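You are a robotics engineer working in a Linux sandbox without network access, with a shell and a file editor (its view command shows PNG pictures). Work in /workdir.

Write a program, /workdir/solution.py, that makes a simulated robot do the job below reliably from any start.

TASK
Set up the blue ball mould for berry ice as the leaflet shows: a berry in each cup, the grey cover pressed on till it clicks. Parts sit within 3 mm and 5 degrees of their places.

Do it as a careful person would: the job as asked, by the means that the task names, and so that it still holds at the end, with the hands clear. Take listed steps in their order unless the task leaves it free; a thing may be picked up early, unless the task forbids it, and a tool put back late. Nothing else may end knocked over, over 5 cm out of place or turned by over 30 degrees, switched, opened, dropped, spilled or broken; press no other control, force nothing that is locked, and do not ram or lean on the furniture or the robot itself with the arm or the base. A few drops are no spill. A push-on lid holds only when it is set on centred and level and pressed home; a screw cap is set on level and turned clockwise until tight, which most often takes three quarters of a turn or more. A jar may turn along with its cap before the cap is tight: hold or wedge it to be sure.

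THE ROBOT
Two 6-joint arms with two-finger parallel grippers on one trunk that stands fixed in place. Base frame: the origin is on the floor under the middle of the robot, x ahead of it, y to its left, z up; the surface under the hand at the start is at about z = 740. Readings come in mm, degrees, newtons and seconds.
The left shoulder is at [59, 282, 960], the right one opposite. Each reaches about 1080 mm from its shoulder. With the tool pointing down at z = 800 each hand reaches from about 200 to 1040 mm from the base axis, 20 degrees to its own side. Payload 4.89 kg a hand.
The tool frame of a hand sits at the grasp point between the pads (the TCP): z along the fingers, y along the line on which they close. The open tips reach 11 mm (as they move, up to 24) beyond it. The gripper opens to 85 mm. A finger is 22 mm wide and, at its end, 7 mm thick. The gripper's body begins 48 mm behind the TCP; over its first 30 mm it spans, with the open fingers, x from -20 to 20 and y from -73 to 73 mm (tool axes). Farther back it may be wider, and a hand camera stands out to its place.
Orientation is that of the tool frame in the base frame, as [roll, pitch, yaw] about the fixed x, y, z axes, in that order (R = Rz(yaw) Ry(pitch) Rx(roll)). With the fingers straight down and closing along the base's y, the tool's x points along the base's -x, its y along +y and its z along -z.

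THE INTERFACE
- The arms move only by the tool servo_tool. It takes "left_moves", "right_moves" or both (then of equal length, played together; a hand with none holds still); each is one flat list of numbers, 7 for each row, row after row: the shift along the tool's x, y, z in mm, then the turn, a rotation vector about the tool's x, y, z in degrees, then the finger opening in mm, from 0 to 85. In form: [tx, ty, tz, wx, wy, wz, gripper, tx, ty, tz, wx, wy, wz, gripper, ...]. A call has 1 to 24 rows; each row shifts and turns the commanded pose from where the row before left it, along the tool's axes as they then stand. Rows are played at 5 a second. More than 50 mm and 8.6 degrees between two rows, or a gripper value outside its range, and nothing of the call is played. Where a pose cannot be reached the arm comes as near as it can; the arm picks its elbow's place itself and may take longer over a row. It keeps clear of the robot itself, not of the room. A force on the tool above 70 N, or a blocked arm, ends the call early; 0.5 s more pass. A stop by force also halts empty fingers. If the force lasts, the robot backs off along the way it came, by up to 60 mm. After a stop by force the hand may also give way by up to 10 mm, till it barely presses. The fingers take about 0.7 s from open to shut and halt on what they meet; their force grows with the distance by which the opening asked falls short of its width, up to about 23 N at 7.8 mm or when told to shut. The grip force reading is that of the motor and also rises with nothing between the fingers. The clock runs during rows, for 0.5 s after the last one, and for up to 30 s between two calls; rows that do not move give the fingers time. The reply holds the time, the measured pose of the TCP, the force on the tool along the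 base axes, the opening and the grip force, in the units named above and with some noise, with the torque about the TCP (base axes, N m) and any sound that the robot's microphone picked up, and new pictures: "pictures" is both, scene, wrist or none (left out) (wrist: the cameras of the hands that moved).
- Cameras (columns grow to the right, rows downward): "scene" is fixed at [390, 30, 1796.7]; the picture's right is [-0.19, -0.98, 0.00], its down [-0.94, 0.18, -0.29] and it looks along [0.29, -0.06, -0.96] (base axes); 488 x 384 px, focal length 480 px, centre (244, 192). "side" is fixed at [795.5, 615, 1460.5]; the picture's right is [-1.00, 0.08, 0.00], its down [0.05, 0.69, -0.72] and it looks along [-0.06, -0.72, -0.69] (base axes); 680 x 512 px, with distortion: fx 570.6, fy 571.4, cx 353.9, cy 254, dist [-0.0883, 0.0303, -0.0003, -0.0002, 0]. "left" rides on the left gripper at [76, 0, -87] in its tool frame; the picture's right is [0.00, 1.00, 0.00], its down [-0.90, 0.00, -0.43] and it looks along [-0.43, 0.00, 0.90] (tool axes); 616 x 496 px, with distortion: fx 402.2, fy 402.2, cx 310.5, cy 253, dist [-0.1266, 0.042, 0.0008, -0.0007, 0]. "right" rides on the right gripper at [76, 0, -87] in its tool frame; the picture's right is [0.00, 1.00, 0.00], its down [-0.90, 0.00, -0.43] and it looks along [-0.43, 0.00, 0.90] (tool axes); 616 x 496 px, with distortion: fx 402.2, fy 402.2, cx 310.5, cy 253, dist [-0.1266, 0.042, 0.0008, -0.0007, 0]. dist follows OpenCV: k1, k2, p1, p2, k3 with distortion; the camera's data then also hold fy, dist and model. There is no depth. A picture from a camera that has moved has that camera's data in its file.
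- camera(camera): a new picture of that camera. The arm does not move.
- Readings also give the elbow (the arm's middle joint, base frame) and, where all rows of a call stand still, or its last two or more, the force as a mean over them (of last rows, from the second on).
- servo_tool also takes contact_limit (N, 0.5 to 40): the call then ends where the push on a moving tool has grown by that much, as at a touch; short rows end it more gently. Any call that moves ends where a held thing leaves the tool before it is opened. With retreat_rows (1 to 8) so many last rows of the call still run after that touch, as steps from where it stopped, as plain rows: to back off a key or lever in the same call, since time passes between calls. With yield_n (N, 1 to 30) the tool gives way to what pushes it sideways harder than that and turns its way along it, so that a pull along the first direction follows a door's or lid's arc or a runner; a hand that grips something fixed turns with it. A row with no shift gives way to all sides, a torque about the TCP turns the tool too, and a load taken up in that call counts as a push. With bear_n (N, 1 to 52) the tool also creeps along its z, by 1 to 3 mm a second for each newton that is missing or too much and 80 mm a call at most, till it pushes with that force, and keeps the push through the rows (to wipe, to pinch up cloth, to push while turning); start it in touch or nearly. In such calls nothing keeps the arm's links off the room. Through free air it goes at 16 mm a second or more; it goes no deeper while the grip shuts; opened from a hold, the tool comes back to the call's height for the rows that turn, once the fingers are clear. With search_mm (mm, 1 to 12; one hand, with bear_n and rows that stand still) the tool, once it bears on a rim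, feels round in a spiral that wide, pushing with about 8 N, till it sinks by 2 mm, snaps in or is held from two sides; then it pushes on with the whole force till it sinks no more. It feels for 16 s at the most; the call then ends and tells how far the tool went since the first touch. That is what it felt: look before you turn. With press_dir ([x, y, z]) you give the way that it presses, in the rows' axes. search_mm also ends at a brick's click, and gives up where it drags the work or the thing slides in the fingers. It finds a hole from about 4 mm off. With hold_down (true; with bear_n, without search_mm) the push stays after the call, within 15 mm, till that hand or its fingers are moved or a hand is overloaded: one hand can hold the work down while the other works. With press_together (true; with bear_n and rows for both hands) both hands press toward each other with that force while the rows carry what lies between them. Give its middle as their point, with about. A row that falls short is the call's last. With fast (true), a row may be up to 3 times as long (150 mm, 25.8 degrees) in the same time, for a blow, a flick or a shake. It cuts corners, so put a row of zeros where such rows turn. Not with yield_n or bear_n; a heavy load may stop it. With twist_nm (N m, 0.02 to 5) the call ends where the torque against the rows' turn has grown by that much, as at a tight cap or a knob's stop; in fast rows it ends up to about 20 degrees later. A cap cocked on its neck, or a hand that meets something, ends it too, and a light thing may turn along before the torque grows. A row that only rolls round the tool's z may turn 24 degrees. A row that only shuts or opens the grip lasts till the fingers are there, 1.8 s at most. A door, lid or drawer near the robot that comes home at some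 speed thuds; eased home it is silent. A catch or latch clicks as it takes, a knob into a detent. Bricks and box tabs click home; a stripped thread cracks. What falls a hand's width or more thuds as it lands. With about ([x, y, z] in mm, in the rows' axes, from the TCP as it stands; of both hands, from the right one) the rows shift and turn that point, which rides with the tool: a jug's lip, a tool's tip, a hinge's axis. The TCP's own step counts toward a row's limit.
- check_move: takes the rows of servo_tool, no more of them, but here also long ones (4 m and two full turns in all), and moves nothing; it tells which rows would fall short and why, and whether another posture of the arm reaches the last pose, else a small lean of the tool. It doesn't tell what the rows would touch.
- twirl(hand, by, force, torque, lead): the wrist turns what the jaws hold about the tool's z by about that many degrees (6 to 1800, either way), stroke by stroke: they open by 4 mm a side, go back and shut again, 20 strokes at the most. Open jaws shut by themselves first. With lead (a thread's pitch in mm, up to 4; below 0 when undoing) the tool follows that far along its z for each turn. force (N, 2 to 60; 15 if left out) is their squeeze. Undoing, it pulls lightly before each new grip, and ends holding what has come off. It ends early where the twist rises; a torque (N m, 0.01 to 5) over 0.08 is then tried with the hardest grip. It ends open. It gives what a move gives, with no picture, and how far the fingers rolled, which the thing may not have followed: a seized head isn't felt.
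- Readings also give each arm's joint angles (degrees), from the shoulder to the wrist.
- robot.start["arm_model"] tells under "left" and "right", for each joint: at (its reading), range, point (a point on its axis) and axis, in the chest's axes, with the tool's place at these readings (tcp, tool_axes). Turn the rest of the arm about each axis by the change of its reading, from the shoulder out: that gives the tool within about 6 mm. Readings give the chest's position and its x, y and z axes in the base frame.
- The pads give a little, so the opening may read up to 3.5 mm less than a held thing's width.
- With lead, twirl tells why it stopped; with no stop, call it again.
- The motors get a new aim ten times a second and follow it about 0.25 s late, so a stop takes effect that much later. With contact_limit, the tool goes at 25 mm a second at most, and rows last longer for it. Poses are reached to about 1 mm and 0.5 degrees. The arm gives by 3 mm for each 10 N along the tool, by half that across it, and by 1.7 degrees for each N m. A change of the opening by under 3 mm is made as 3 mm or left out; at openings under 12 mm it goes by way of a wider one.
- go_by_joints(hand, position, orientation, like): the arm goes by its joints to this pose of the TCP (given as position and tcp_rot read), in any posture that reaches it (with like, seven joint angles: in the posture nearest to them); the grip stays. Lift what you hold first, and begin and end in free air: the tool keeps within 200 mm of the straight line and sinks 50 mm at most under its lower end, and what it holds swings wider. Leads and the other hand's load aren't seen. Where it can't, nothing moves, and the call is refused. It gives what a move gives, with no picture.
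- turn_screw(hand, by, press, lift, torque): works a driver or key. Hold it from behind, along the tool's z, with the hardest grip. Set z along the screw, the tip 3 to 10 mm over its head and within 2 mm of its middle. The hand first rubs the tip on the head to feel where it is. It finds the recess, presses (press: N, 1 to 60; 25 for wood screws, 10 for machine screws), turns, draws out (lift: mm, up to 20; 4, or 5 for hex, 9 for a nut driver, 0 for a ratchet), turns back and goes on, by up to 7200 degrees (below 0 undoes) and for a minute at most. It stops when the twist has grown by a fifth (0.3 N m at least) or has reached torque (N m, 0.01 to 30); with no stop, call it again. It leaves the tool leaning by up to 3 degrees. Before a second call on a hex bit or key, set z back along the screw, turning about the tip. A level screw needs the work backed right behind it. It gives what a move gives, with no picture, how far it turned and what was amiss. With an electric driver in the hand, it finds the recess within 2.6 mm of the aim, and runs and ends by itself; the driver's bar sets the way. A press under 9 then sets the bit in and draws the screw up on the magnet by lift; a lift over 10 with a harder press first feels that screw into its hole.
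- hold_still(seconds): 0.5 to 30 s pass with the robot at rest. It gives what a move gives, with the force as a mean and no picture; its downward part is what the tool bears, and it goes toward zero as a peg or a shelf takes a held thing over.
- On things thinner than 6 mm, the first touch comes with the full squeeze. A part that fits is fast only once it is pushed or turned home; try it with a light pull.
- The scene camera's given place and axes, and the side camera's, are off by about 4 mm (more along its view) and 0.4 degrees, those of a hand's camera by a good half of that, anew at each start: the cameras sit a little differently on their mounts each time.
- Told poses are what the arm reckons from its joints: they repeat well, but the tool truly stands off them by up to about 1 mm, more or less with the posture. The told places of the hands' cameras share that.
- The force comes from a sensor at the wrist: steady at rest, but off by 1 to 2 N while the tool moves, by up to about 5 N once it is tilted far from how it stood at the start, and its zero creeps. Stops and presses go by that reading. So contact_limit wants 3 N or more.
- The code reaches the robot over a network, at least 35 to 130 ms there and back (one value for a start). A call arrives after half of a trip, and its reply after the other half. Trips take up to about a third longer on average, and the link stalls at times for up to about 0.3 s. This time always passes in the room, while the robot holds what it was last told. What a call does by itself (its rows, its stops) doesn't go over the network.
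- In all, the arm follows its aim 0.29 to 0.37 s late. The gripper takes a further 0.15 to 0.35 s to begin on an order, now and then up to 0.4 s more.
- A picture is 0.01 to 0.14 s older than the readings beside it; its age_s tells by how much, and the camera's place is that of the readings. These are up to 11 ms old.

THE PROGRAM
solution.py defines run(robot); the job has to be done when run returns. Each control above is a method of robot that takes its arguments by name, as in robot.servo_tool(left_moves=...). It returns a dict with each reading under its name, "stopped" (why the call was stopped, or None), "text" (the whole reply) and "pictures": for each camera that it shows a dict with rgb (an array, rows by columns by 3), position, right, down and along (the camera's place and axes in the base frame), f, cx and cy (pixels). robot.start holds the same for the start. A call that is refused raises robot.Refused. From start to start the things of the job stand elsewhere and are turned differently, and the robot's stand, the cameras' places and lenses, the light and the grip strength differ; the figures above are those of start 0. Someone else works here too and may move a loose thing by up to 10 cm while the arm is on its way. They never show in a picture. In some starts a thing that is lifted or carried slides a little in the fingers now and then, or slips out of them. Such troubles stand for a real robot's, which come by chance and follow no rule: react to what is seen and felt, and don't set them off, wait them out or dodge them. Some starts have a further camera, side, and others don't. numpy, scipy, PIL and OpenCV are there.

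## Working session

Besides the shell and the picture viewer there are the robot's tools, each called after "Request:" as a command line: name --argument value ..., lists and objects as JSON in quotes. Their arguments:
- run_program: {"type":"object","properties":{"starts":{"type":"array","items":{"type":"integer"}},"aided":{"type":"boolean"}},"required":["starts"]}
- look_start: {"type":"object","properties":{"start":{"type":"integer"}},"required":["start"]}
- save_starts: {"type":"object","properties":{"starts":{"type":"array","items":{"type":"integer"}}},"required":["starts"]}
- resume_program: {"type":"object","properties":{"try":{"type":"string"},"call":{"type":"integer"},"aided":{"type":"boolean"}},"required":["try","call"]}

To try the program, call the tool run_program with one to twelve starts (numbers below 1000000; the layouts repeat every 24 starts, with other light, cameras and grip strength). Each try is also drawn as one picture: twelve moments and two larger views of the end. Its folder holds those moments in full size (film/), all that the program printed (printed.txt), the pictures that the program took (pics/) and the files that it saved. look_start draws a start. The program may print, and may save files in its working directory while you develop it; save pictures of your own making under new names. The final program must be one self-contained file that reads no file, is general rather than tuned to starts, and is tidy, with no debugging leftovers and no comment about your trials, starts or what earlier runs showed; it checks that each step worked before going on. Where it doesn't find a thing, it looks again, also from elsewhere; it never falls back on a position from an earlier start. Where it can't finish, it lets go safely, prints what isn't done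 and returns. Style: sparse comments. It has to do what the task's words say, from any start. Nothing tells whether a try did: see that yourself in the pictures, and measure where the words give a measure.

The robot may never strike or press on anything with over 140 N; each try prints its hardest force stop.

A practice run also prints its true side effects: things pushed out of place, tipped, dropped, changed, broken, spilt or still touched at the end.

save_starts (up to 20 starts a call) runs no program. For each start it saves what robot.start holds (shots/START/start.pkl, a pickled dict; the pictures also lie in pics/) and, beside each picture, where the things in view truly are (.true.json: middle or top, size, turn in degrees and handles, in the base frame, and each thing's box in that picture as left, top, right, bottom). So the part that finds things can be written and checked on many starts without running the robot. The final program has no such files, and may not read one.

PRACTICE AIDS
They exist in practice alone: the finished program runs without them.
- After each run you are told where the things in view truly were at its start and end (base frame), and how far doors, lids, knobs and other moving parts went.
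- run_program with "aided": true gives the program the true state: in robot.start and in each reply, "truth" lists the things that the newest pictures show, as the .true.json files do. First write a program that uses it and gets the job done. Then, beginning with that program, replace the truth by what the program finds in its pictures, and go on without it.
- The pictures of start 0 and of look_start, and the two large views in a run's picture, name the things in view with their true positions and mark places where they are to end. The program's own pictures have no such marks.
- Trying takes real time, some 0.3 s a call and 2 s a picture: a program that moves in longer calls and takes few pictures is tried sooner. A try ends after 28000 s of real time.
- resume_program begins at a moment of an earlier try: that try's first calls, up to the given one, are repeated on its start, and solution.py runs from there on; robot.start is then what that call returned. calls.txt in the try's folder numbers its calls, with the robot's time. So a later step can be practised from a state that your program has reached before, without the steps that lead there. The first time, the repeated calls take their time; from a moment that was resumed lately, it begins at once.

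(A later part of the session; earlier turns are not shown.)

View /workdir/v/scenes0.png

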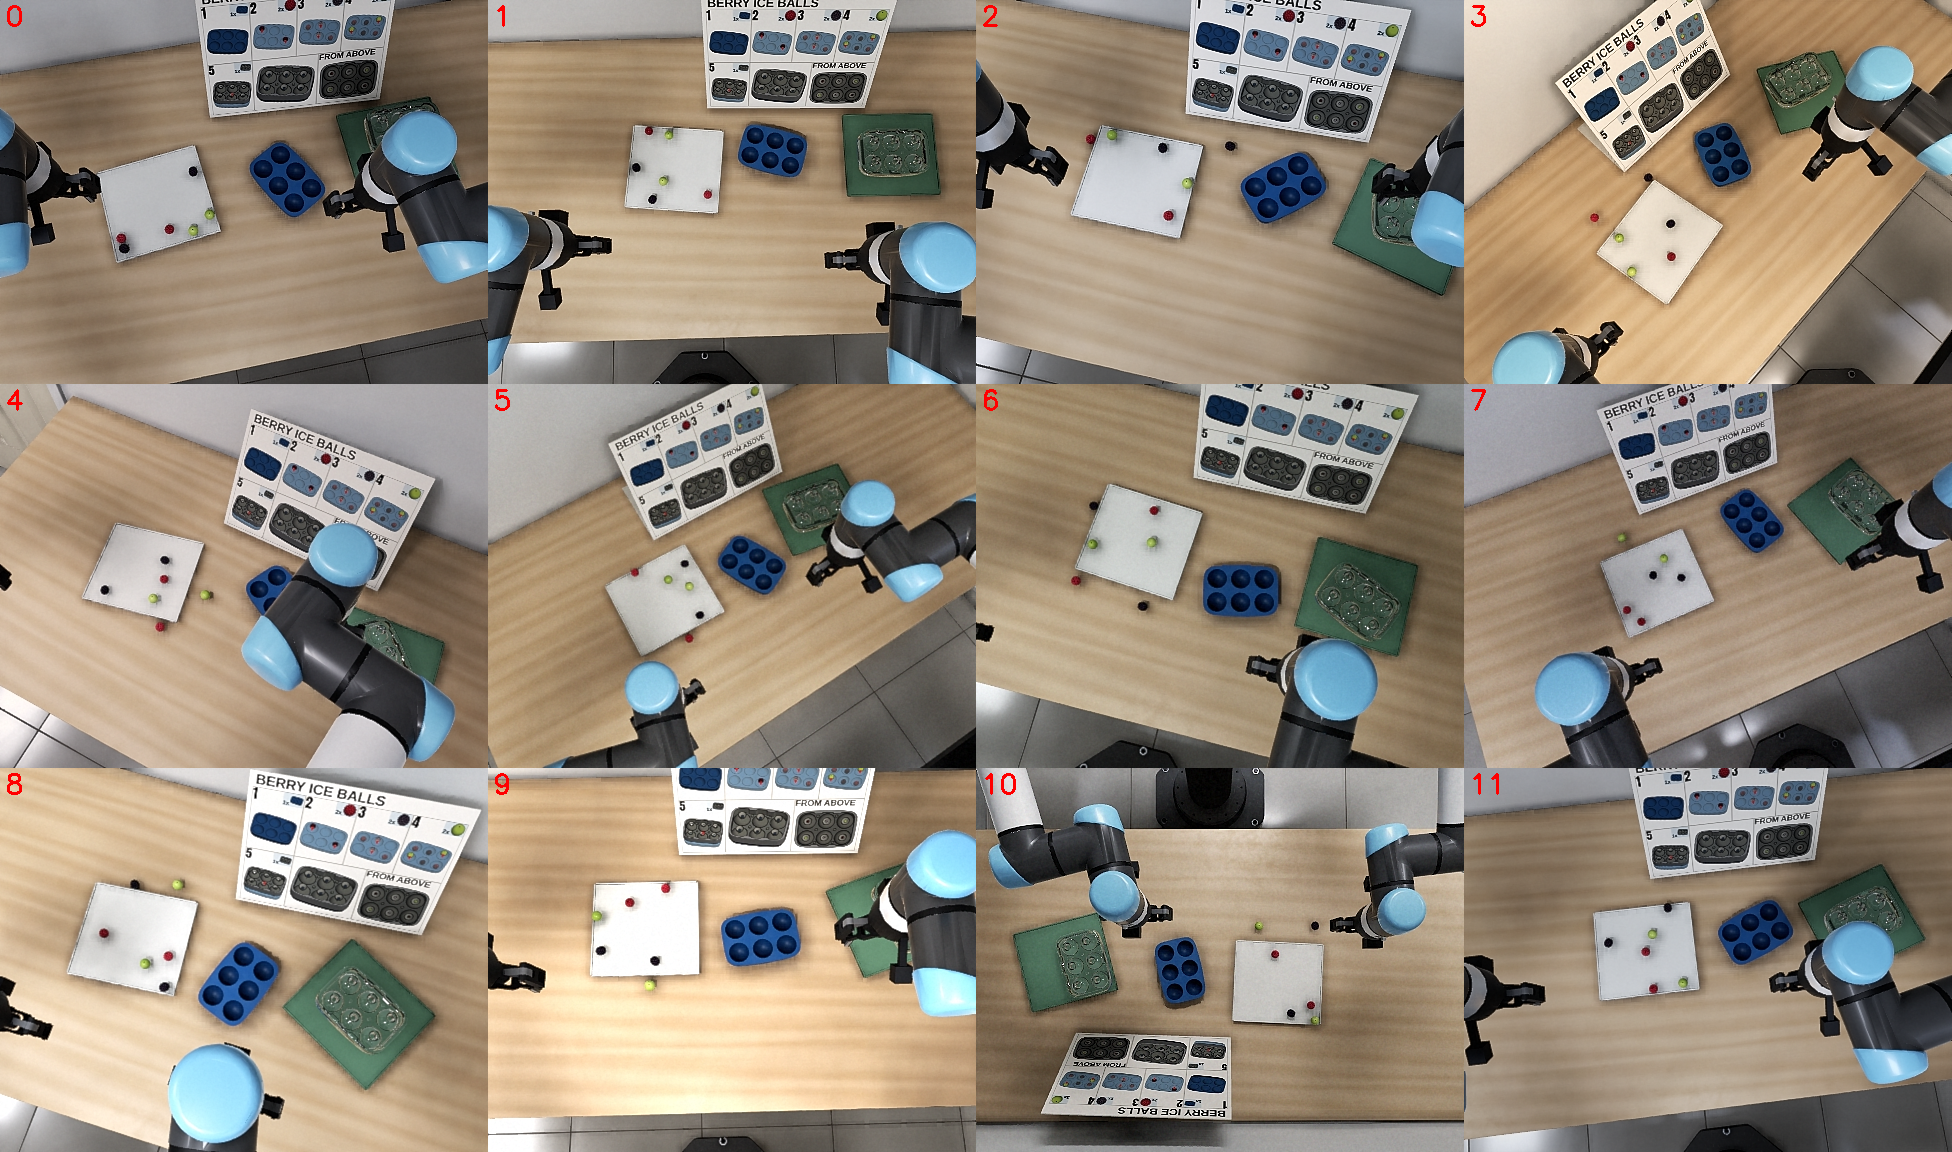

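View /workdir/v/scenes1.png

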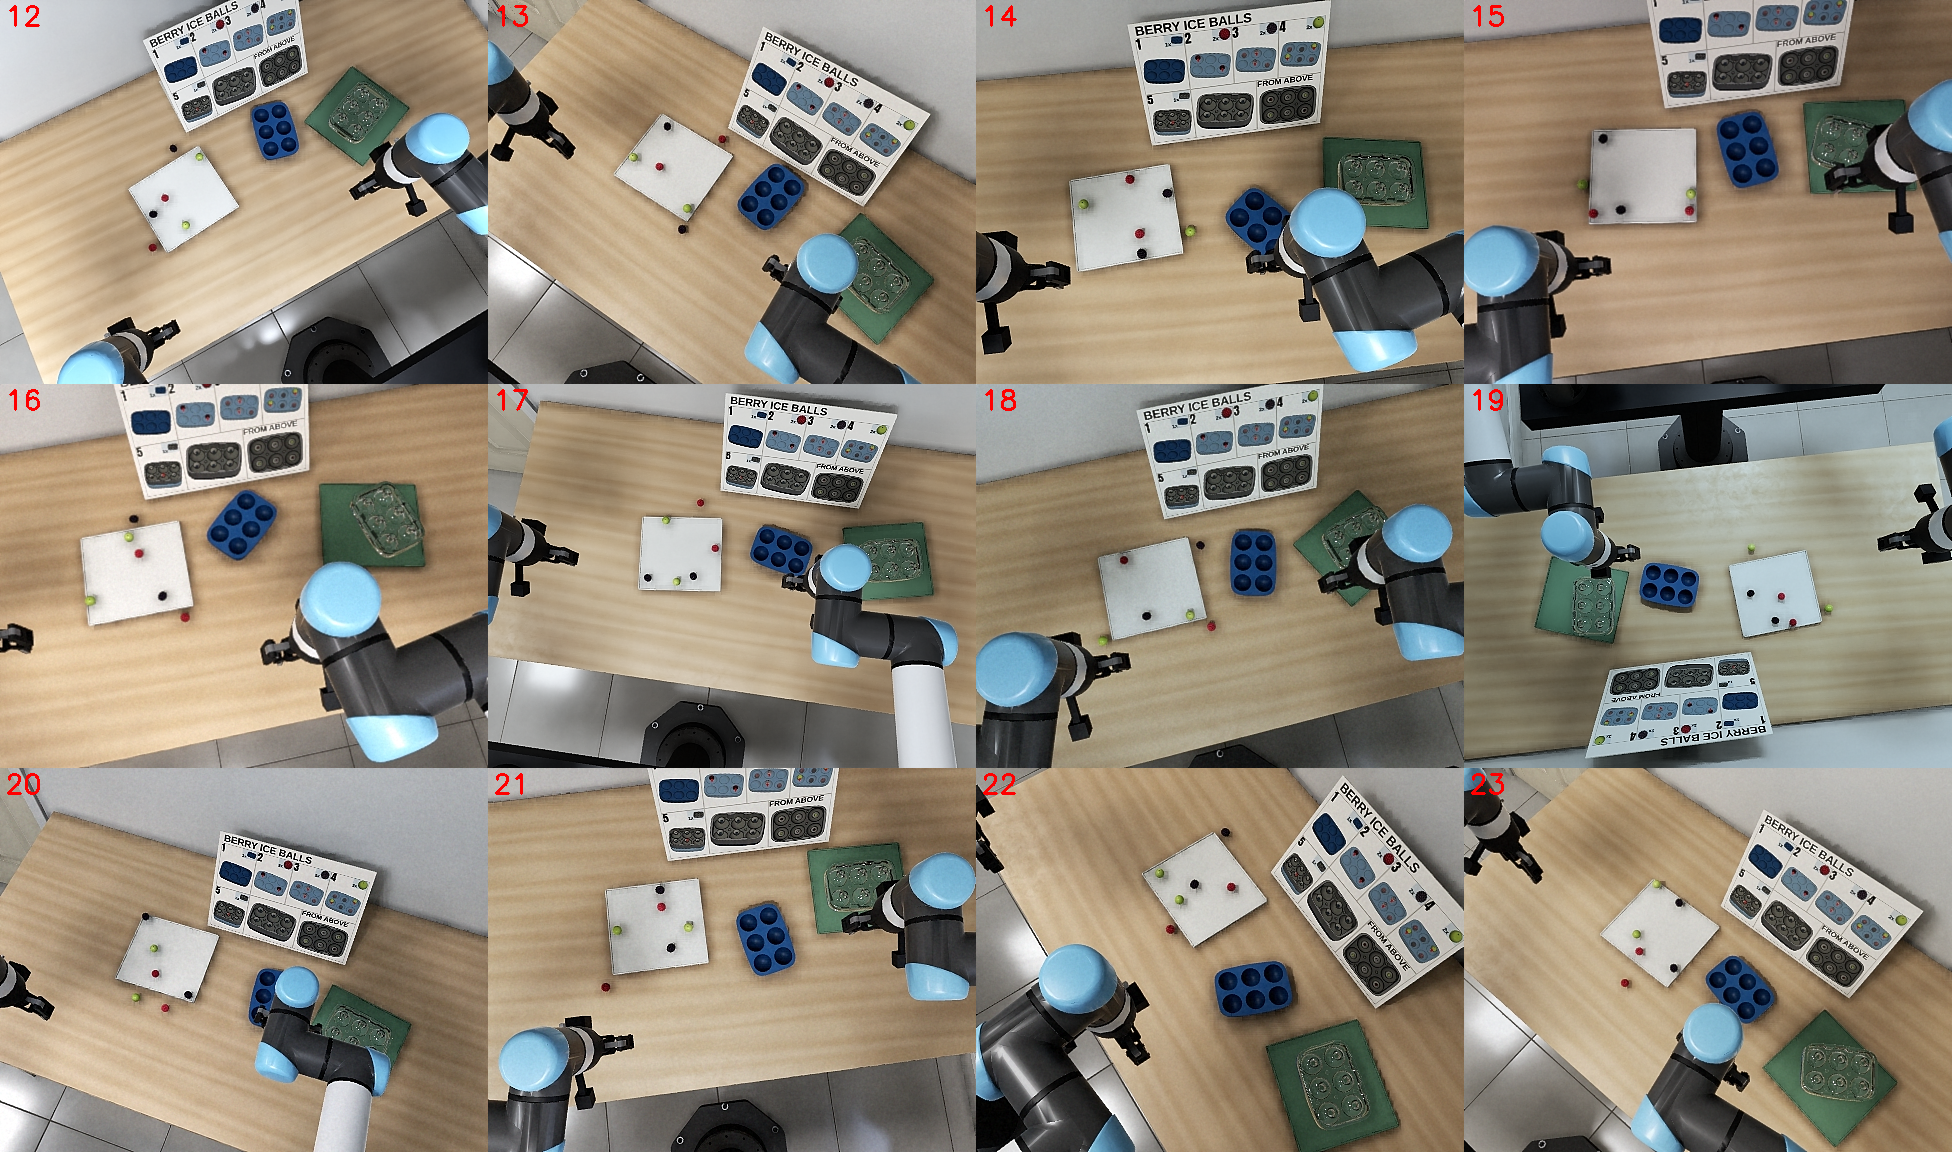

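Request:
look_start --start 1

```text
t: 0.0
left_position: [600.0, 154.2, 1053.5]
left_tcp_rot: [180.0, 0.0, -180.0]
left_ft_force: [0.0, 0.0, 0.0]
left_ft_torque: [0.0, 0.0, 0.0]
left_grip_width: 85.0
left_gripper_force: 0.0
left_joint angles: [13.4, 14.0, 0.0, 87.3, 101.2, 90.0, 13.4]
left_elbow: [158.0, 389.0, 1372.0]
right_position: [565.1, -350.2, 1069.4]
right_tcp_rot: [-180.0, 0.0, -179.9]
right_ft_force: [0.0, 0.0, 0.0]
right_ft_torque: [0.0, 0.0, 0.0]
right_grip_width: 85.0
right_gripper_force: 0.2
right_joint angles: [-7.4, 0.9, 0.0, 99.9, 100.8, 90.0, -7.4]
right_elbow: [68.1, -414.1, 1385.0]
chest position: [-0.0, -0.2, 960.0]
chest axes: [[1.0, 0.0004, 0.0], [-0.0004, 1.0, 0.0], [0.0, 0.0, 1.0]]
pictures: runs/003_start1/pics/000_scene.png, runs/003_start1/pics/000_right.png, runs/003_start1/pics/000_left.png, runs/003_start1/pics/000_side.png
```

```bash
cd /workdir; cat > dev/sheet2.py <<'E'
import pickle, numpy as np, cv2, json, glob
from PIL import Image
ims=[]
for i in range(12):
    s=pickle.load(open(f'shots/{i}/start.pkl','rb'))
    im=s['pictures']['right']['rgb'].copy()
    cv2.putText(im,str(i),(5,25),0,0.9,(255,0,0),2)
    ims.append(im)
rows=[np.hstack(ims[r*3:r*3+3]) for r in range(3)]
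Image.fromarray(np.vstack(rows)).save(f'v/r0.png')
for i in range(24):
    s=pickle.load(open(f'shots/{i}/start.pkl','rb'))
    print(i,[(c,p['f'],p['cx'],p['cy'],list(p.get('dist',[]))[:2]) for c,p in s['pictures'].items() if c in('left','right')], s['pictures']['side']['position'], s['arm_model']['right']['point'][0])
E
python3 dev/sheet2.py
```

```text
0 [('right', 402.2, 310.5, 253.0, [np.float64(-0.1266), np.float64(0.042)]), ('left', 402.2, 310.5, 253.0, [np.float64(-0.1266), np.float64(0.042)])] [ 795.5  615.  1460.5] [60.0, -420.0, 0.0]
1 [('right', 402.2, 310.5, 253.0, [np.float64(-0.1266), np.float64(0.042)]), ('left', 402.2, 310.5, 253.0, [np.float64(-0.1266), np.float64(0.042)])] [ 540.8 -921.1 1484.2] [60.0, -420.0, 0.0]
2 [('right', 402.2, 310.5, 253.0, [np.float64(-0.1266), np.float64(0.042)]), ('left', 402.2, 310.5, 253.0, [np.float64(-0.1266), np.float64(0.042)])] [ 935.   524.5 1912.9] [60.0, -420.0, 0.0]
3 [('right', 402.2, 310.5, 253.0, [np.float64(-0.1266), np.float64(0.042)]), ('left', 402.2, 310.5, 253.0, [np.float64(-0.1266), np.float64(0.042)])] [ 409.4 -973.9 1401.4] [60.0, -420.0, 0.0]
4 [('right', 402.2, 310.5, 253.0, [np.float64(-0.1266), np.float64(0.042)]), ('left', 402.2, 310.5, 253.0, [np.float64(-0.1266), np.float64(0.042)])] [ 538.8  356.1 1584. ] [60.0, -420.0, 0.0]
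5 [('right', 402.2, 310.5, 253.0, [np.float64(-0.1266), np.float64(0.042)]), ('left', 402.2, 310.5, 253.0, [np.float64(-0.1266), np.float64(0.042)])] [ 534.8 -878.7 1469.1] [60.0, -420.0, 0.0]
6 [('right', 402.2, 310.5, 253.0, [np.float64(-0.1266), np.float64(0.042)]), ('left', 402.2, 310.5, 253.0, [np.float64(-0.1266), np.float64(0.042)])] [ 735.6 -883.4 1501. ] [60.0, -420.0, 0.0]
7 [('right', 402.2, 310.5, 253.0, [np.float64(-0.1266), np.float64(0.042)]), ('left', 402.2, 310.5, 253.0, [np.float64(-0.1266), np.float64(0.042)])] [ 323.5  810.8 2251.9] [60.0, -420.0, 0.0]
8 [('right', 402.2, 310.5, 253.0, [np.float64(-0.1266), np.float64(0.042)]), ('left', 402.2, 310.5, 253.0, [np.float64(-0.1266), np.float64(0.042)])] [ 332.5 -810.3 1329.2] [60.0, -420.0, 0.0]
9 [('right', 402.2, 310.5, 253.0, [np.float64(-0.1266), np.float64(0.042)]), ('left', 402.2, 310.5, 253.0, [np.float64(-0.1266), np.float64(0.042)])] [ 826.7  646.2 1455.1] [60.0, -420.0, 0.0]
10 [('right', 402.2, 310.5, 253.0, [np.float64(-0.1266), np.float64(0.042)]), ('left', 402.2, 310.5, 253.0, [np.float64(-0.1266), np.float64(0.042)])] [  67.6 -561.3 1361.7] [60.0, -420.0, 0.0]
11 [('right', 402.2, 310.5, 253.0, [np.float64(-0.1266), np.float64(0.042)]), ('left', 402.2, 310.5, 253.0, [np.float64(-0.1266), np.float64(0.042)])] [ 469.1 -759.2 1498.3] [60.0, -420.0, 0.0]
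12 [('right', 402.2, 310.5, 253.0, [np.float64(-0.1266), np.float64(0.042)]), ('left', 402.2, 310.5, 253.0, [np.float64(-0.1266), np.float64(0.042)])] [ 303.3  712.8 1874.2] [60.0, -420.0, 0.0]
13 [('right', 402.2, 310.5, 253.0, [np.float64(-0.1266), np.float64(0.042)]), ('left', 402.2, 310.5, 253.0, [np.float64(-0.1266), np.float64(0.042)])] [ 829.4  568.7 1562. ] [60.0, -420.0, 0.0]
14 [('right', 402.2, 310.5, 253.0, [np.float64(-0.1266), np.float64(0.042)]), ('left', 402.2, 310.5, 253.0, [np.float64(-0.1266), np.float64(0.042)])] [ 518.7 -806.9 1492.1] [60.0, -420.0, 0.0]
15 [('right', 402.2, 310.5, 253.0, [np.float64(-0.1266), np.float64(0.042)]), ('left', 402.2, 310.5, 253.0, [np.float64(-0.1266), np.float64(0.042)])] [ 891.9  541.4 1573.7] [60.0, -420.0, 0.0]
16 [('right', 402.2, 310.5, 253.0, [np.float64(-0.1266), np.float64(0.042)]), ('left', 402.2, 310.5, 253.0, [np.float64(-0.1266), np.float64(0.042)])] [ 300.6 -777.1 1494.5] [60.0, -420.0, 0.0]
17 [('right', 402.2, 310.5, 253.0, [np.float64(-0.1266), np.float64(0.042)]), ('left', 402.2, 310.5, 253.0, [np.float64(-0.1266), np.float64(0.042)])] [ 238.4  381.  1605.4] [60.0, -420.0, 0.0]
18 [('right', 402.2, 310.5, 253.0, [np.float64(-0.1266), np.float64(0.042)]), ('left', 402.2, 310.5, 253.0, [np.float64(-0.1266), np.float64(0.042)])] [ 502.8  568.5 1388.5] [60.0, -420.0, 0.0]
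19 [('right', 402.2, 310.5, 253.0, [np.float64(-0.1266), np.float64(0.042)]), ('left', 402.2, 310.5, 253.0, [np.float64(-0.1266), np.float64(0.042)])] [ 249.6  647.6 1404.1] [60.0, -420.0, 0.0]
20 [('right', 402.2, 310.5, 253.0, [np.float64(-0.1266), np.float64(0.042)]), ('left', 402.2, 310.5, 253.0, [np.float64(-0.1266), np.float64(0.042)])] [ 588.4  547.3 1548.8] [60.0, -420.0, 0.0]
21 [('right', 402.2, 310.5, 253.0, [np.float64(-0.1266), np.float64(0.042)]), ('left', 402.2, 310.5, 253.0, [np.float64(-0.1266), np.float64(0.042)])] [ 964.5  910.1 1568.6] [60.0, -420.0, 0.0]
22 [('right', 402.2, 310.5, 253.0, [np.float64(-0.1266), np.float64(0.042)]), ('left', 402.2, 310.5, 253.0, [np.float64(-0.1266), np.float64(0.042)])] [ 363.7  418.2 1978.7] [60.0, -420.0, 0.0]
23 [('right', 402.2, 310.5, 253.0, [np.float64(-0.1266), np.float64(0.042)]), ('left', 402.2, 310.5, 253.0, [np.float64(-0.1266), np.float64(0.042)])] [ 898.6  482.2 1700.9] [60.0, -420.0, 0.0]
```

View /workdir/v/r0.png

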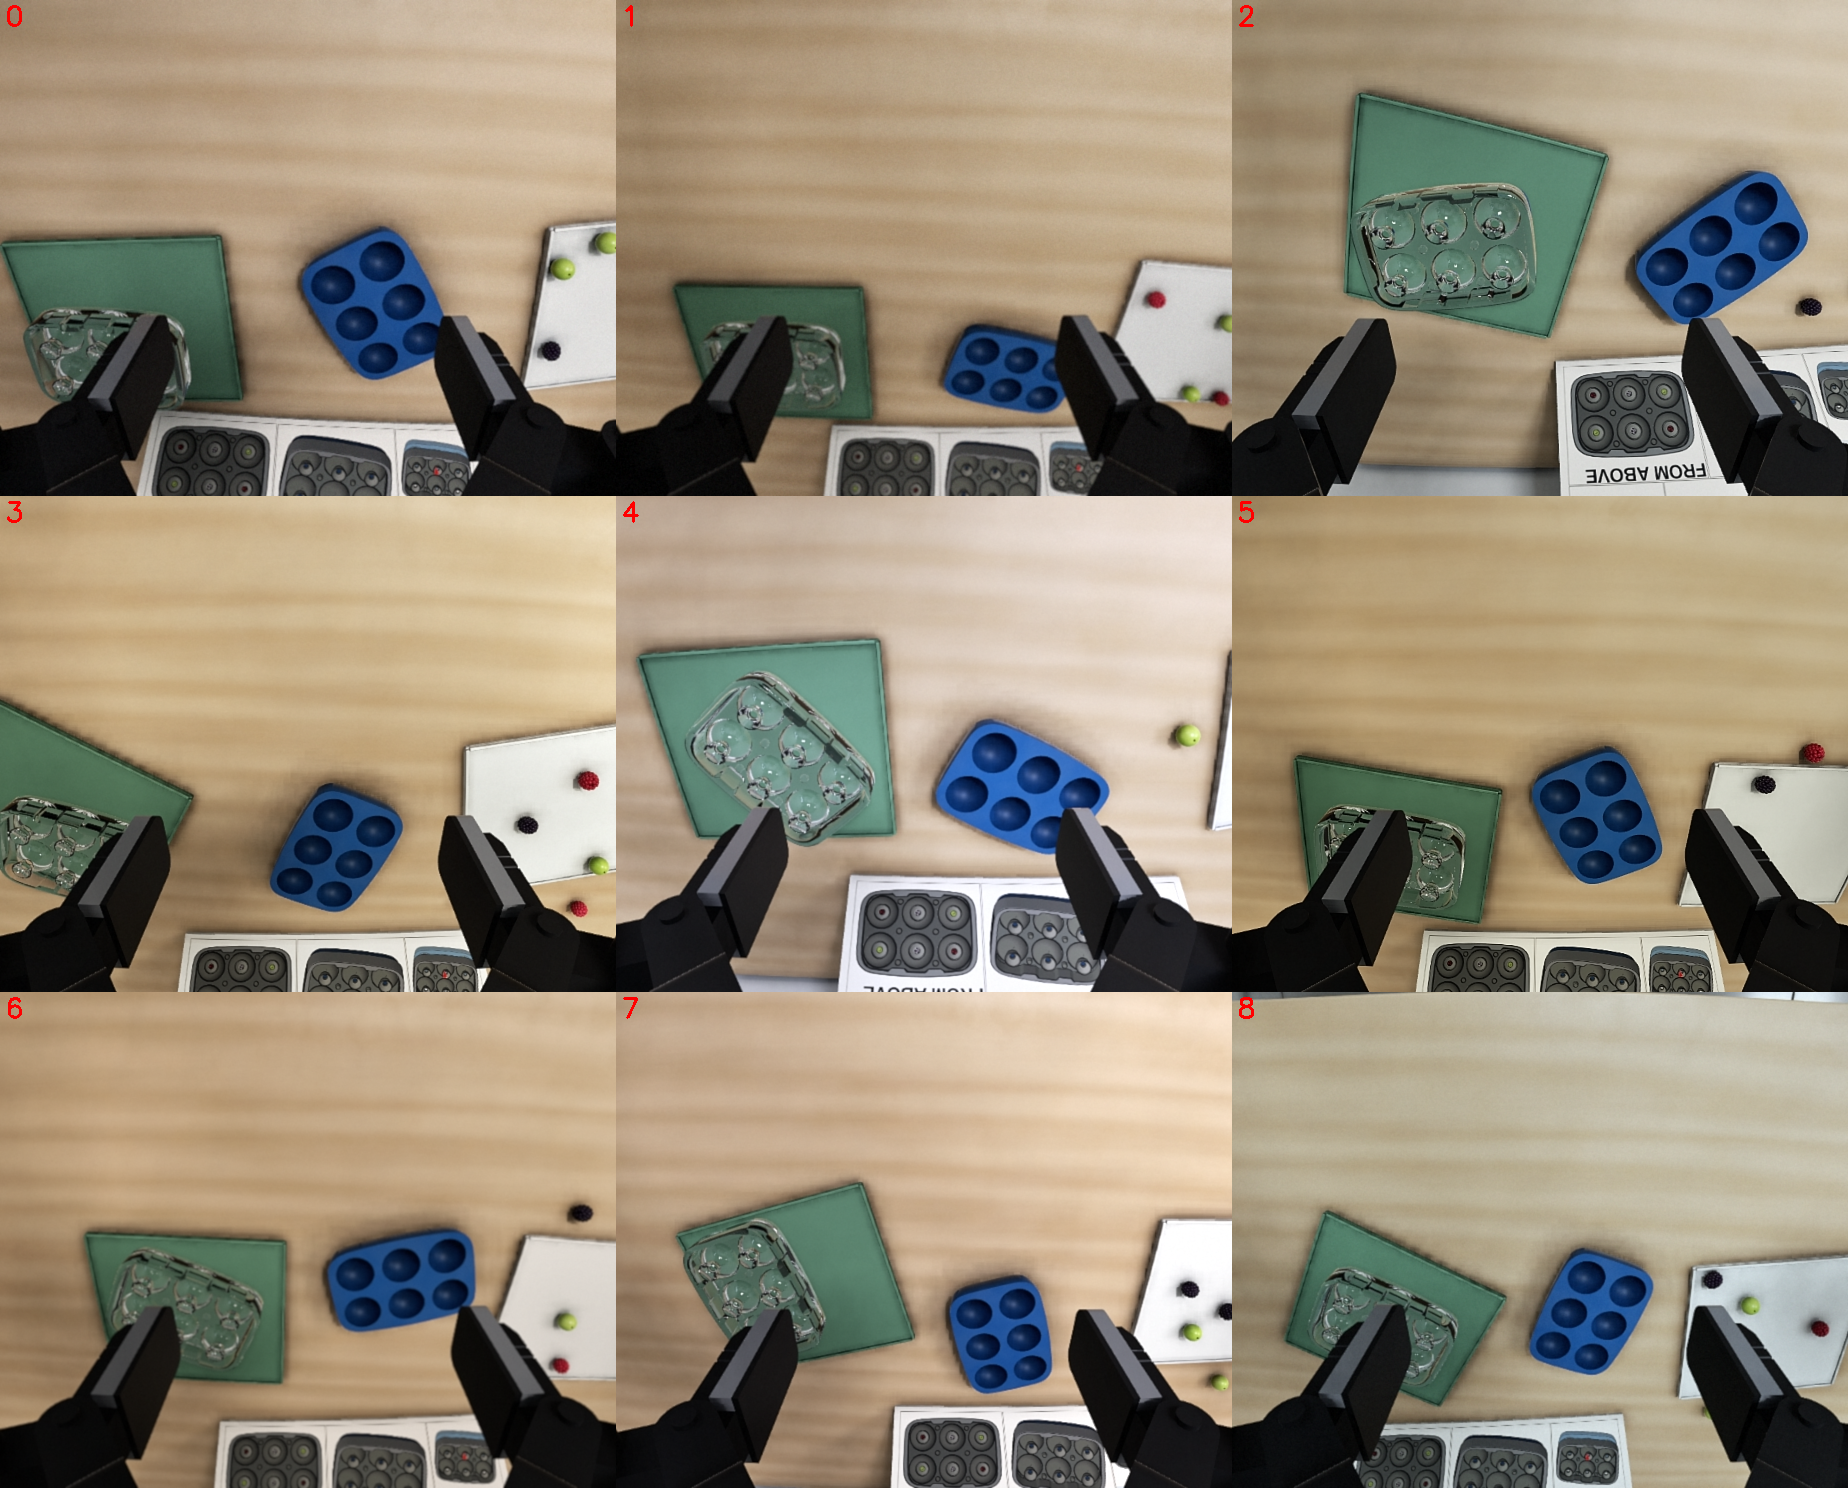

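```bash
cd /workdir; cat > dev/lib0.py <<'E'
import numpy as np, cv2, pickle
from scipy.spatial.transform import Rotation as Rot

def rot_of(rpy): return Rot.from_euler('xyz', rpy, degrees=True).as_matrix()
DOWN = np.diag([-1.0, 1.0, -1.0])
def Rz(a): return Rot.from_euler('z', a, degrees=True).as_matrix()
def Ry(a): return Rot.from_euler('y', a, degrees=True).as_matrix()
def Rx(a): return Rot.from_euler('x', a, degrees=True).as_matrix()
def down(yaw=0, pitch=0): return Rz(yaw) @ Ry(pitch) @ DOWN

class Arm:
    def __init__(s, robot, hand):
        s.robot, s.hand = robot, hand
        s.last = robot.start
        s.grip = min(85, robot.start[hand + '_grip_width'])
    @property
    def p(s): return np.array(s.last[s.hand + '_position'], float)
    @property
    def R(s): return rot_of(s.last[s.hand + '_tcp_rot'])
    def rows(s, p0, R0, p1, R1, grip, step=40, turn=8):
        rv = Rot.from_matrix(R0.T @ R1).as_rotvec(degrees=True)
        n = max(1, int(np.ceil(max(np.linalg.norm(p1 - p0) / step, np.linalg.norm(rv) / turn))))
        out, R = [], R0
        for i in range(n):
            out.append([*(R.T @ (p1 - p0) / n), *(rv / n), grip])
            R = R @ Rot.from_rotvec(rv / n, degrees=True).as_matrix()
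        return out
    def play(s, rows, pictures=None, **kw):
        for i in range(0, len(rows), 24):
            a = dict(kw)
            if pictures and i + 24 >= len(rows): a['pictures'] = pictures
            a[s.hand + '_moves'] = [float(v) for r in rows[i:i + 24] for v in r]
            s.last = s.robot.servo_tool(**a)
            if s.last['stopped']: break
        return s.last
    def go(s, p, R=None, grip=None, step=40, pictures=None, settle=1, **kw):
        if grip is not None: s.grip = grip
        R = s.R if R is None else R
        rows = s.rows(s.p, s.R, np.array(p, float), R, s.grip, step) + [[0]*6+[s.grip]]*settle
        r = s.play(rows, pictures, **kw)
        print(s.hand, 'go', np.round(p,1), '->', s.p, r[s.hand+'_tcp_rot'], r['stopped'], 'F', r[s.hand+'_ft_force'], 'w', r[s.hand+'_grip_width'], r[s.hand+'_gripper_force'], 't', r['t'])
        return r
    def cam_pose(s, target, dist, yaw, tilt):
        """tilt: angle of the view from straight down, toward yaw"""
        R = down(yaw, 25.5 - tilt)
        along = R @ np.array([-0.43, 0, 0.903])
        c = np.array(target, float) - along * dist
        return c - R @ np.array([76, 0, -87.]), R
E
cat dev/lib0.py > solution.py; cat >> solution.py <<'E'
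def run(robot):
    T = {t['name']: t for t in robot.start['truth']}
    print(robot.start['truth'])
    a = Arm(robot, 'right')
    m = T['blue ball mould']; c = T['grey dome cover']
    for y in (-150, -330):
        p, R = a.cam_pose([1075, y, 880], 300, 0, 50)
        r = a.go(p, R, pictures='wrist', settle=2)
    print(r['text'])
    a.go([700, -400, 1000], down())
    for (d, yaw, tilt) in [(300, 0, 0), (220, 0, 0), (200, 0, 30), (190, 0, 55), (200, 60, 45), (200, -60, 45)]:
        p, R = a.cam_pose(c['centre'], d, yaw, tilt)
        a.go(p, R, pictures='wrist', settle=2)
    a.go([700, -400, 1000], down())
    for (d, yaw, tilt) in [(300, 0, 0), (220, 0, 0), (200, 0, 30), (190, 0, 55)]:
        p, R = a.cam_pose(m['centre'], d, yaw, tilt)
        a.go(p, R, pictures='wrist', settle=2)
E
```

```text
(no output)
```

Request:
run_program --starts '[1]' --aided true

```text
start 1: the program ran to its end; ended at 32 s after 14 calls; force stops 0; side effects: none; picture: runs/004_start1/film.png
truly, at the start (base frame, mm): blue ball mould middle [852.0, -236.0, 753.0], turned -107.0 degrees; frozen raspberry middle [742.0, -66.0, 759.0], turned -76.0 degrees; frozen raspberry middle [915.0, 84.0, 759.0], turned -47.0 degrees; frozen blackberry middle [818.0, 116.0, 758.0], turned -71.0 degrees; frozen blackberry middle [733.0, 74.0, 758.0], turned -120.0 degrees; frozen gooseberry middle [902.0, 32.0, 760.0], turned 34.0 degrees; frozen gooseberry middle [780.0, 47.0, 760.0], turned -99.0 degrees; grey dome cover middle [839.0, -545.0, 767.0], turned -91.0 degrees; white berry board middle [815.0, 18.0, 745.0], turned -95.0 degrees
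truly, at the end (base frame, mm): blue ball mould middle [852.0, -236.0, 753.0], turned -107.0 degrees; frozen raspberry middle [742.0, -66.0, 759.0], turned -76.0 degrees; frozen raspberry middle [915.0, 84.0, 759.0], turned -47.0 degrees; frozen blackberry middle [818.0, 116.0, 758.0], turned -71.0 degrees; frozen blackberry middle [733.0, 74.0, 758.0], turned -120.0 degrees; frozen gooseberry middle [902.0, 32.0, 760.0], turned 34.0 degrees; frozen gooseberry middle [780.0, 47.0, 760.0], turned -99.0 degrees; grey dome cover middle [839.0, -545.0, 767.0], turned -91.0 degrees; berry ice leaflet middle [1070.0, -281.0, 873.0], turned -91.0 degrees; white berry board middle [815.0, 18.0, 745.0], turned -95.0 degrees; green cover board middle [839.0, -545.0, 745.0], turned -91.0 degrees
0.5 -150.5 1025.5] [179.8, 24.6, 179.7] None F [-0.6, 1.0, -0.5] w 85.0 0.2 t 3.4
right go [ 950.5 -330.  1025.4] -> [ 950.4 -330.2 1025.5] [-179.7, 24.6, -179.6] None F [0.0, 0.8, -0.6] w 85.0 0.1 t 5.5
t: 5.5
left_position: [599.9, 153.8, 1053.6]
left_tcp_rot: [180.0, 0.0, -180.0]
left_ft_force: [0.7, 0.2, -0.4]
left_mean force: [0.69, 0.22, -0.32]
left_ft_torque: [-0.03, 0.08, 0.01]
left_grip_width: 85.0
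left_gripper_force: 0.0
left_joint angles: [13.4, 14.0, 0.0, 87.3, 101.2, 90.0, 13.4]
left_elbow: [158.0, 388.9, 1372.0]
right_position: [950.4, -330.2, 1025.5]
right_tcp_rot: [-179.7, 24.6, -179.6]
right_ft_force: [0.0, 0.8, -0.6]
right_mean force: [-0.15, 0.51, -0.38]
right_ft_torque: [-0.13, -0.02, -0.05]
right_grip_width: 85.0
right_gripper_force: 0.1
right_joint angles: [-3.2, 45.7, 0.0, 52.1, 122.4, 88.9, -3.2]
right_elbow: [363.9, -429.9, 1257.0]
right joints allow a turn about the tool's z of: [170.0, -170.0]
chest position: [-0.0, -0.2, 960.0]
chest axes: [[1.0, -0.0001, 0.0], [0.0001, 1.0, 0.0], [0.0, 0.0, 1.0]]
right go [ 700 -400 1000] -> [ 700.6 -399.1 1001.1] [179.8, 0.1, -180.0] None F [0.2, 0.1, -0.7] w 85.0 0.0 t 7.8
right go [ 870.3 -545.   955.8] -> [ 842.2 -522.4  961.7] [180.0, -21.4, -180.0] None F [-0.2, -0.3, -0.3] w 85.0 0.1 t 10.0
right go [ 870.3 -545.   875.8] -> [ 844.4 -525.6  950.7] [-180.0, -21.9, 180.0] None F [0.1, -0.9, -0.8] w 85.0 0.1 t 10.9
right go [ 821.7 -545.   859.5] -> [ 821.5 -544.   859.3] [-179.7, 4.6, 179.8] None F [0.0, 0.5, -0.2] w 85.0 0.0 t 13.0
right go [ 792.4 -545.   837.8] -> [ 792.  -545.4  837.7] [179.6, 29.6, 179.9] None F [0.1, 0.7, -0.5] w 85.0 0.1 t 14.9
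right go [ 818.7 -580.2  851.9] -> [ 818.5 -580.4  852.6] [179.8, 19.3, -120.2] None F [-0.4, 0.1, -0.6] w 85.0 0.2 t 17.6
right go [ 818.7 -509.8  851.9] -> [ 819.1 -509.6  851.6] [179.8, 19.5, 120.0] None F [0.6, 0.5, -0.5] w 85.0 0.0 t 21.8
right go [ 700 -400 1000] -> [ 699.7 -399.4  999.8] [-179.7, 0.0, 180.0] None F [0.1, 0.0, -0.3] w 85.0 0.1 t 24.3
right go [ 883.3 -236.   941.8] -> [ 844.  -269.8  953.9] [-179.8, -19.9, -180.0] None F [0.0, -0.5, -1.0] w 85.0 0.1 t 26.5
right go [ 883.3 -236.   861.8] -> [ 844.8 -267.9  948.4] [-179.8, -19.9, -180.0] None F [0.0, -0.6, -0.4] w 85.0 0.1 t 27.4
right go [ 834.7 -236.   845.5] -> [ 835.  -236.3  845.6] [179.5, 4.2, -179.9] None F [0.5, -0.2, -0.4] w 85.0 0.0 t 29.6
right go [ 805.4 -236.   823.8] -> [ 804.6 -235.8  823.3] [-179.7, 29.4, -179.8] None F [0.3, 0.7, -0.3] w 85.0 0.0 t 31.5
```

```bash
cd /workdir; ls runs/004_start1 runs/004_start1/pics; cat runs/004_start1/calls.txt | cut -c1-200; head -c 600 runs/004_start1/printed.txt
```

```text
runs/004_start1:
calls.txt
film
film.png
pics
printed.txt
solution.py

runs/004_start1/pics:
000_left.json
000_left.png
000_right.json
000_right.png
000_scene.json
000_scene.png
000_side.json
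000_side.png
001_right.json
001_right.png
002_right.json
002_right.png
005_right.json
005_right.png
006_right.json
006_right.png
008_right.json
008_right.png
009_right.json
009_right.png
010_right.json
010_right.png
012_right.json
012_right.png
015_right.json
015_right.png
016_right.json
016_right.png
017_right.json
017_right.png
019_right.json
019_right.png
1 3.4 s servo_tool
2 5.5 s servo_tool
3 7.8 s servo_tool
4 10.0 s servo_tool
5 10.9 s servo_tool
6 13.0 s servo_tool
7 14.9 s servo_tool
8 17.6 s servo_tool
9 21.8 s servo_tool
10 24.3 s servo_tool
11 26.5 s servo_tool
12 27.4 s servo_tool
13 29.6 s servo_tool
14 31.5 s servo_tool
[{'name': 'blue ball mould', 'centre': [852.0, -236.0, 753.0], 'size': [169.0, 118.0, 25.0], 'yaw': -107.0, 'tilt': 0, 'foot_top_z': [740.0, 765.0]}, {'name': 'frozen raspberry', 'centre': [742.0, -66.0, 759.0], 'size': [22.0, 21.0, 22.0], 'yaw': -76.0, 'tilt': 0, 'foot_top_z': [748.0, 770.0]}, {'name': 'frozen raspberry', 'centre': [915.0, 84.0, 759.0], 'size': [22.0, 21.0, 22.0], 'yaw': -47.0, 'tilt': 0, 'foot_top_z': [748.0, 770.0]}, {'name': 'frozen blackberry', 'centre': [818.0, 116.0, 758.0], 'size': [21.0, 20.0, 24.0], 'yaw': -71.0, 'tilt': 99, 'foot_top_z': [746.0, 769.0]}, {'name': 'f
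```

View /workdir/runs/004_start1/film.png

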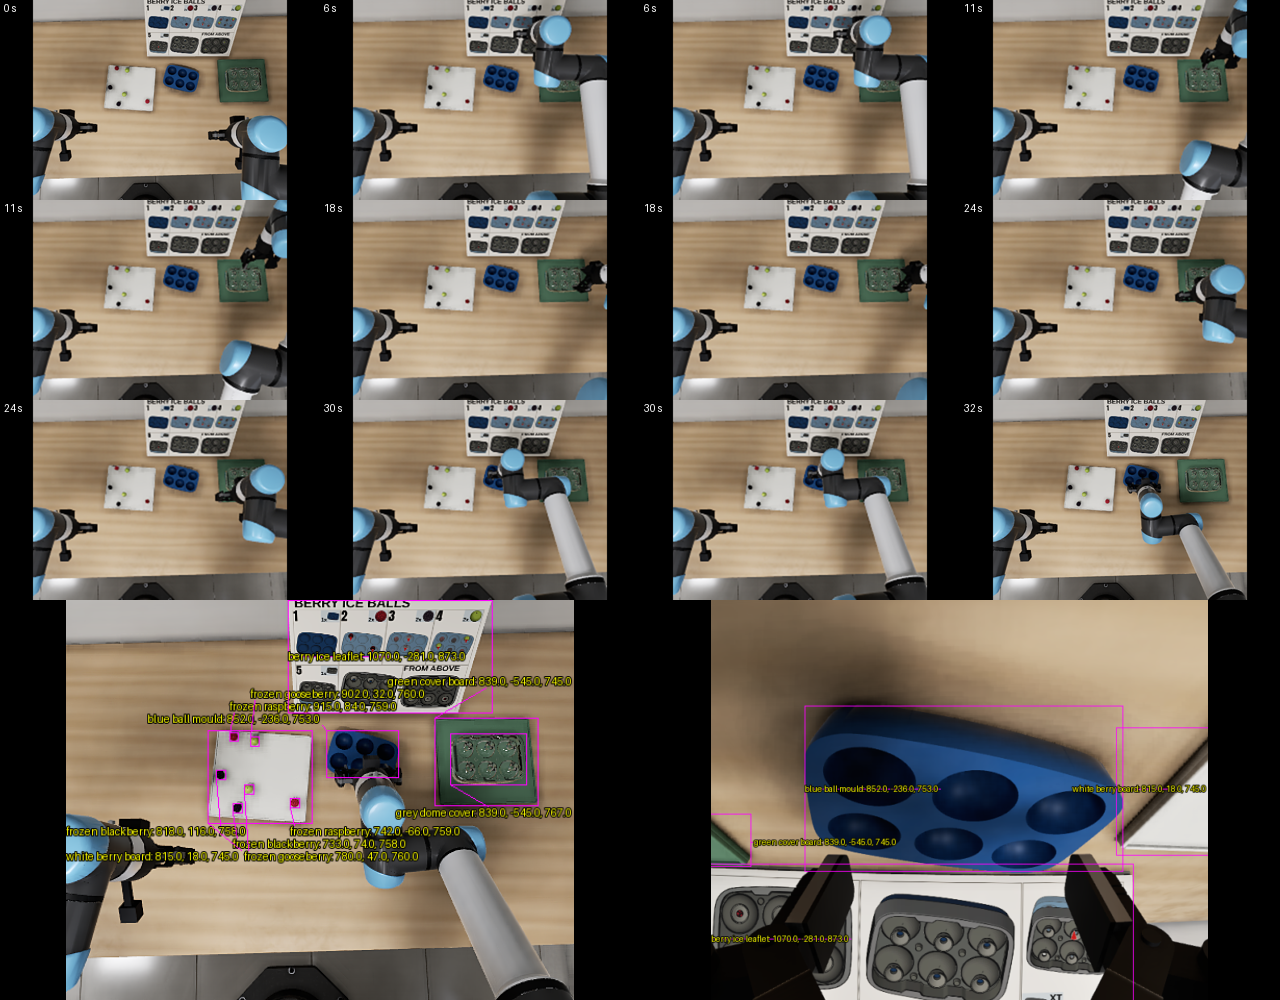

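```bash
cd /workdir; cat > dev/mont.py <<'E'
import sys, numpy as np, cv2
out, cols, scale, flip = sys.argv[1], int(sys.argv[2]), float(sys.argv[3]), int(sys.argv[4])
ims=[]
for f in sys.argv[5:]:
    im=cv2.imread(f)
    if flip: im=im[::-1,::-1].copy()
    im=cv2.resize(im,None,fx=scale,fy=scale,interpolation=cv2.INTER_CUBIC if scale>1 else cv2.INTER_AREA)
    cv2.putText(im,'/'.join(f.split('/')[-3::2]),(4,16),0,0.5,(0,0,255),1)
    ims.append(im)
h=max(i.shape[0] for i in ims); w=max(i.shape[1] for i in ims)
ims=[cv2.copyMakeBorder(i,0,h-i.shape[0],0,w-i.shape[1],0) for i in ims]
while len(ims)%cols: ims.append(np.zeros_like(ims[0]))
cv2.imwrite(out,np.vstack([np.hstack(ims[i:i+cols]) for i in range(0,len(ims),cols)]))
E
P=runs/004_start1/pics; python3 dev/mont.py v/a.png 2 1.6 1 $P/001_right.png $P/002_right.png;  python3 dev/mont.py v/b.png 2 1.6 1 $P/008_right.png $P/009_right.png $P/010_right.png $P/012_right.png
```

```text
(no output)
```

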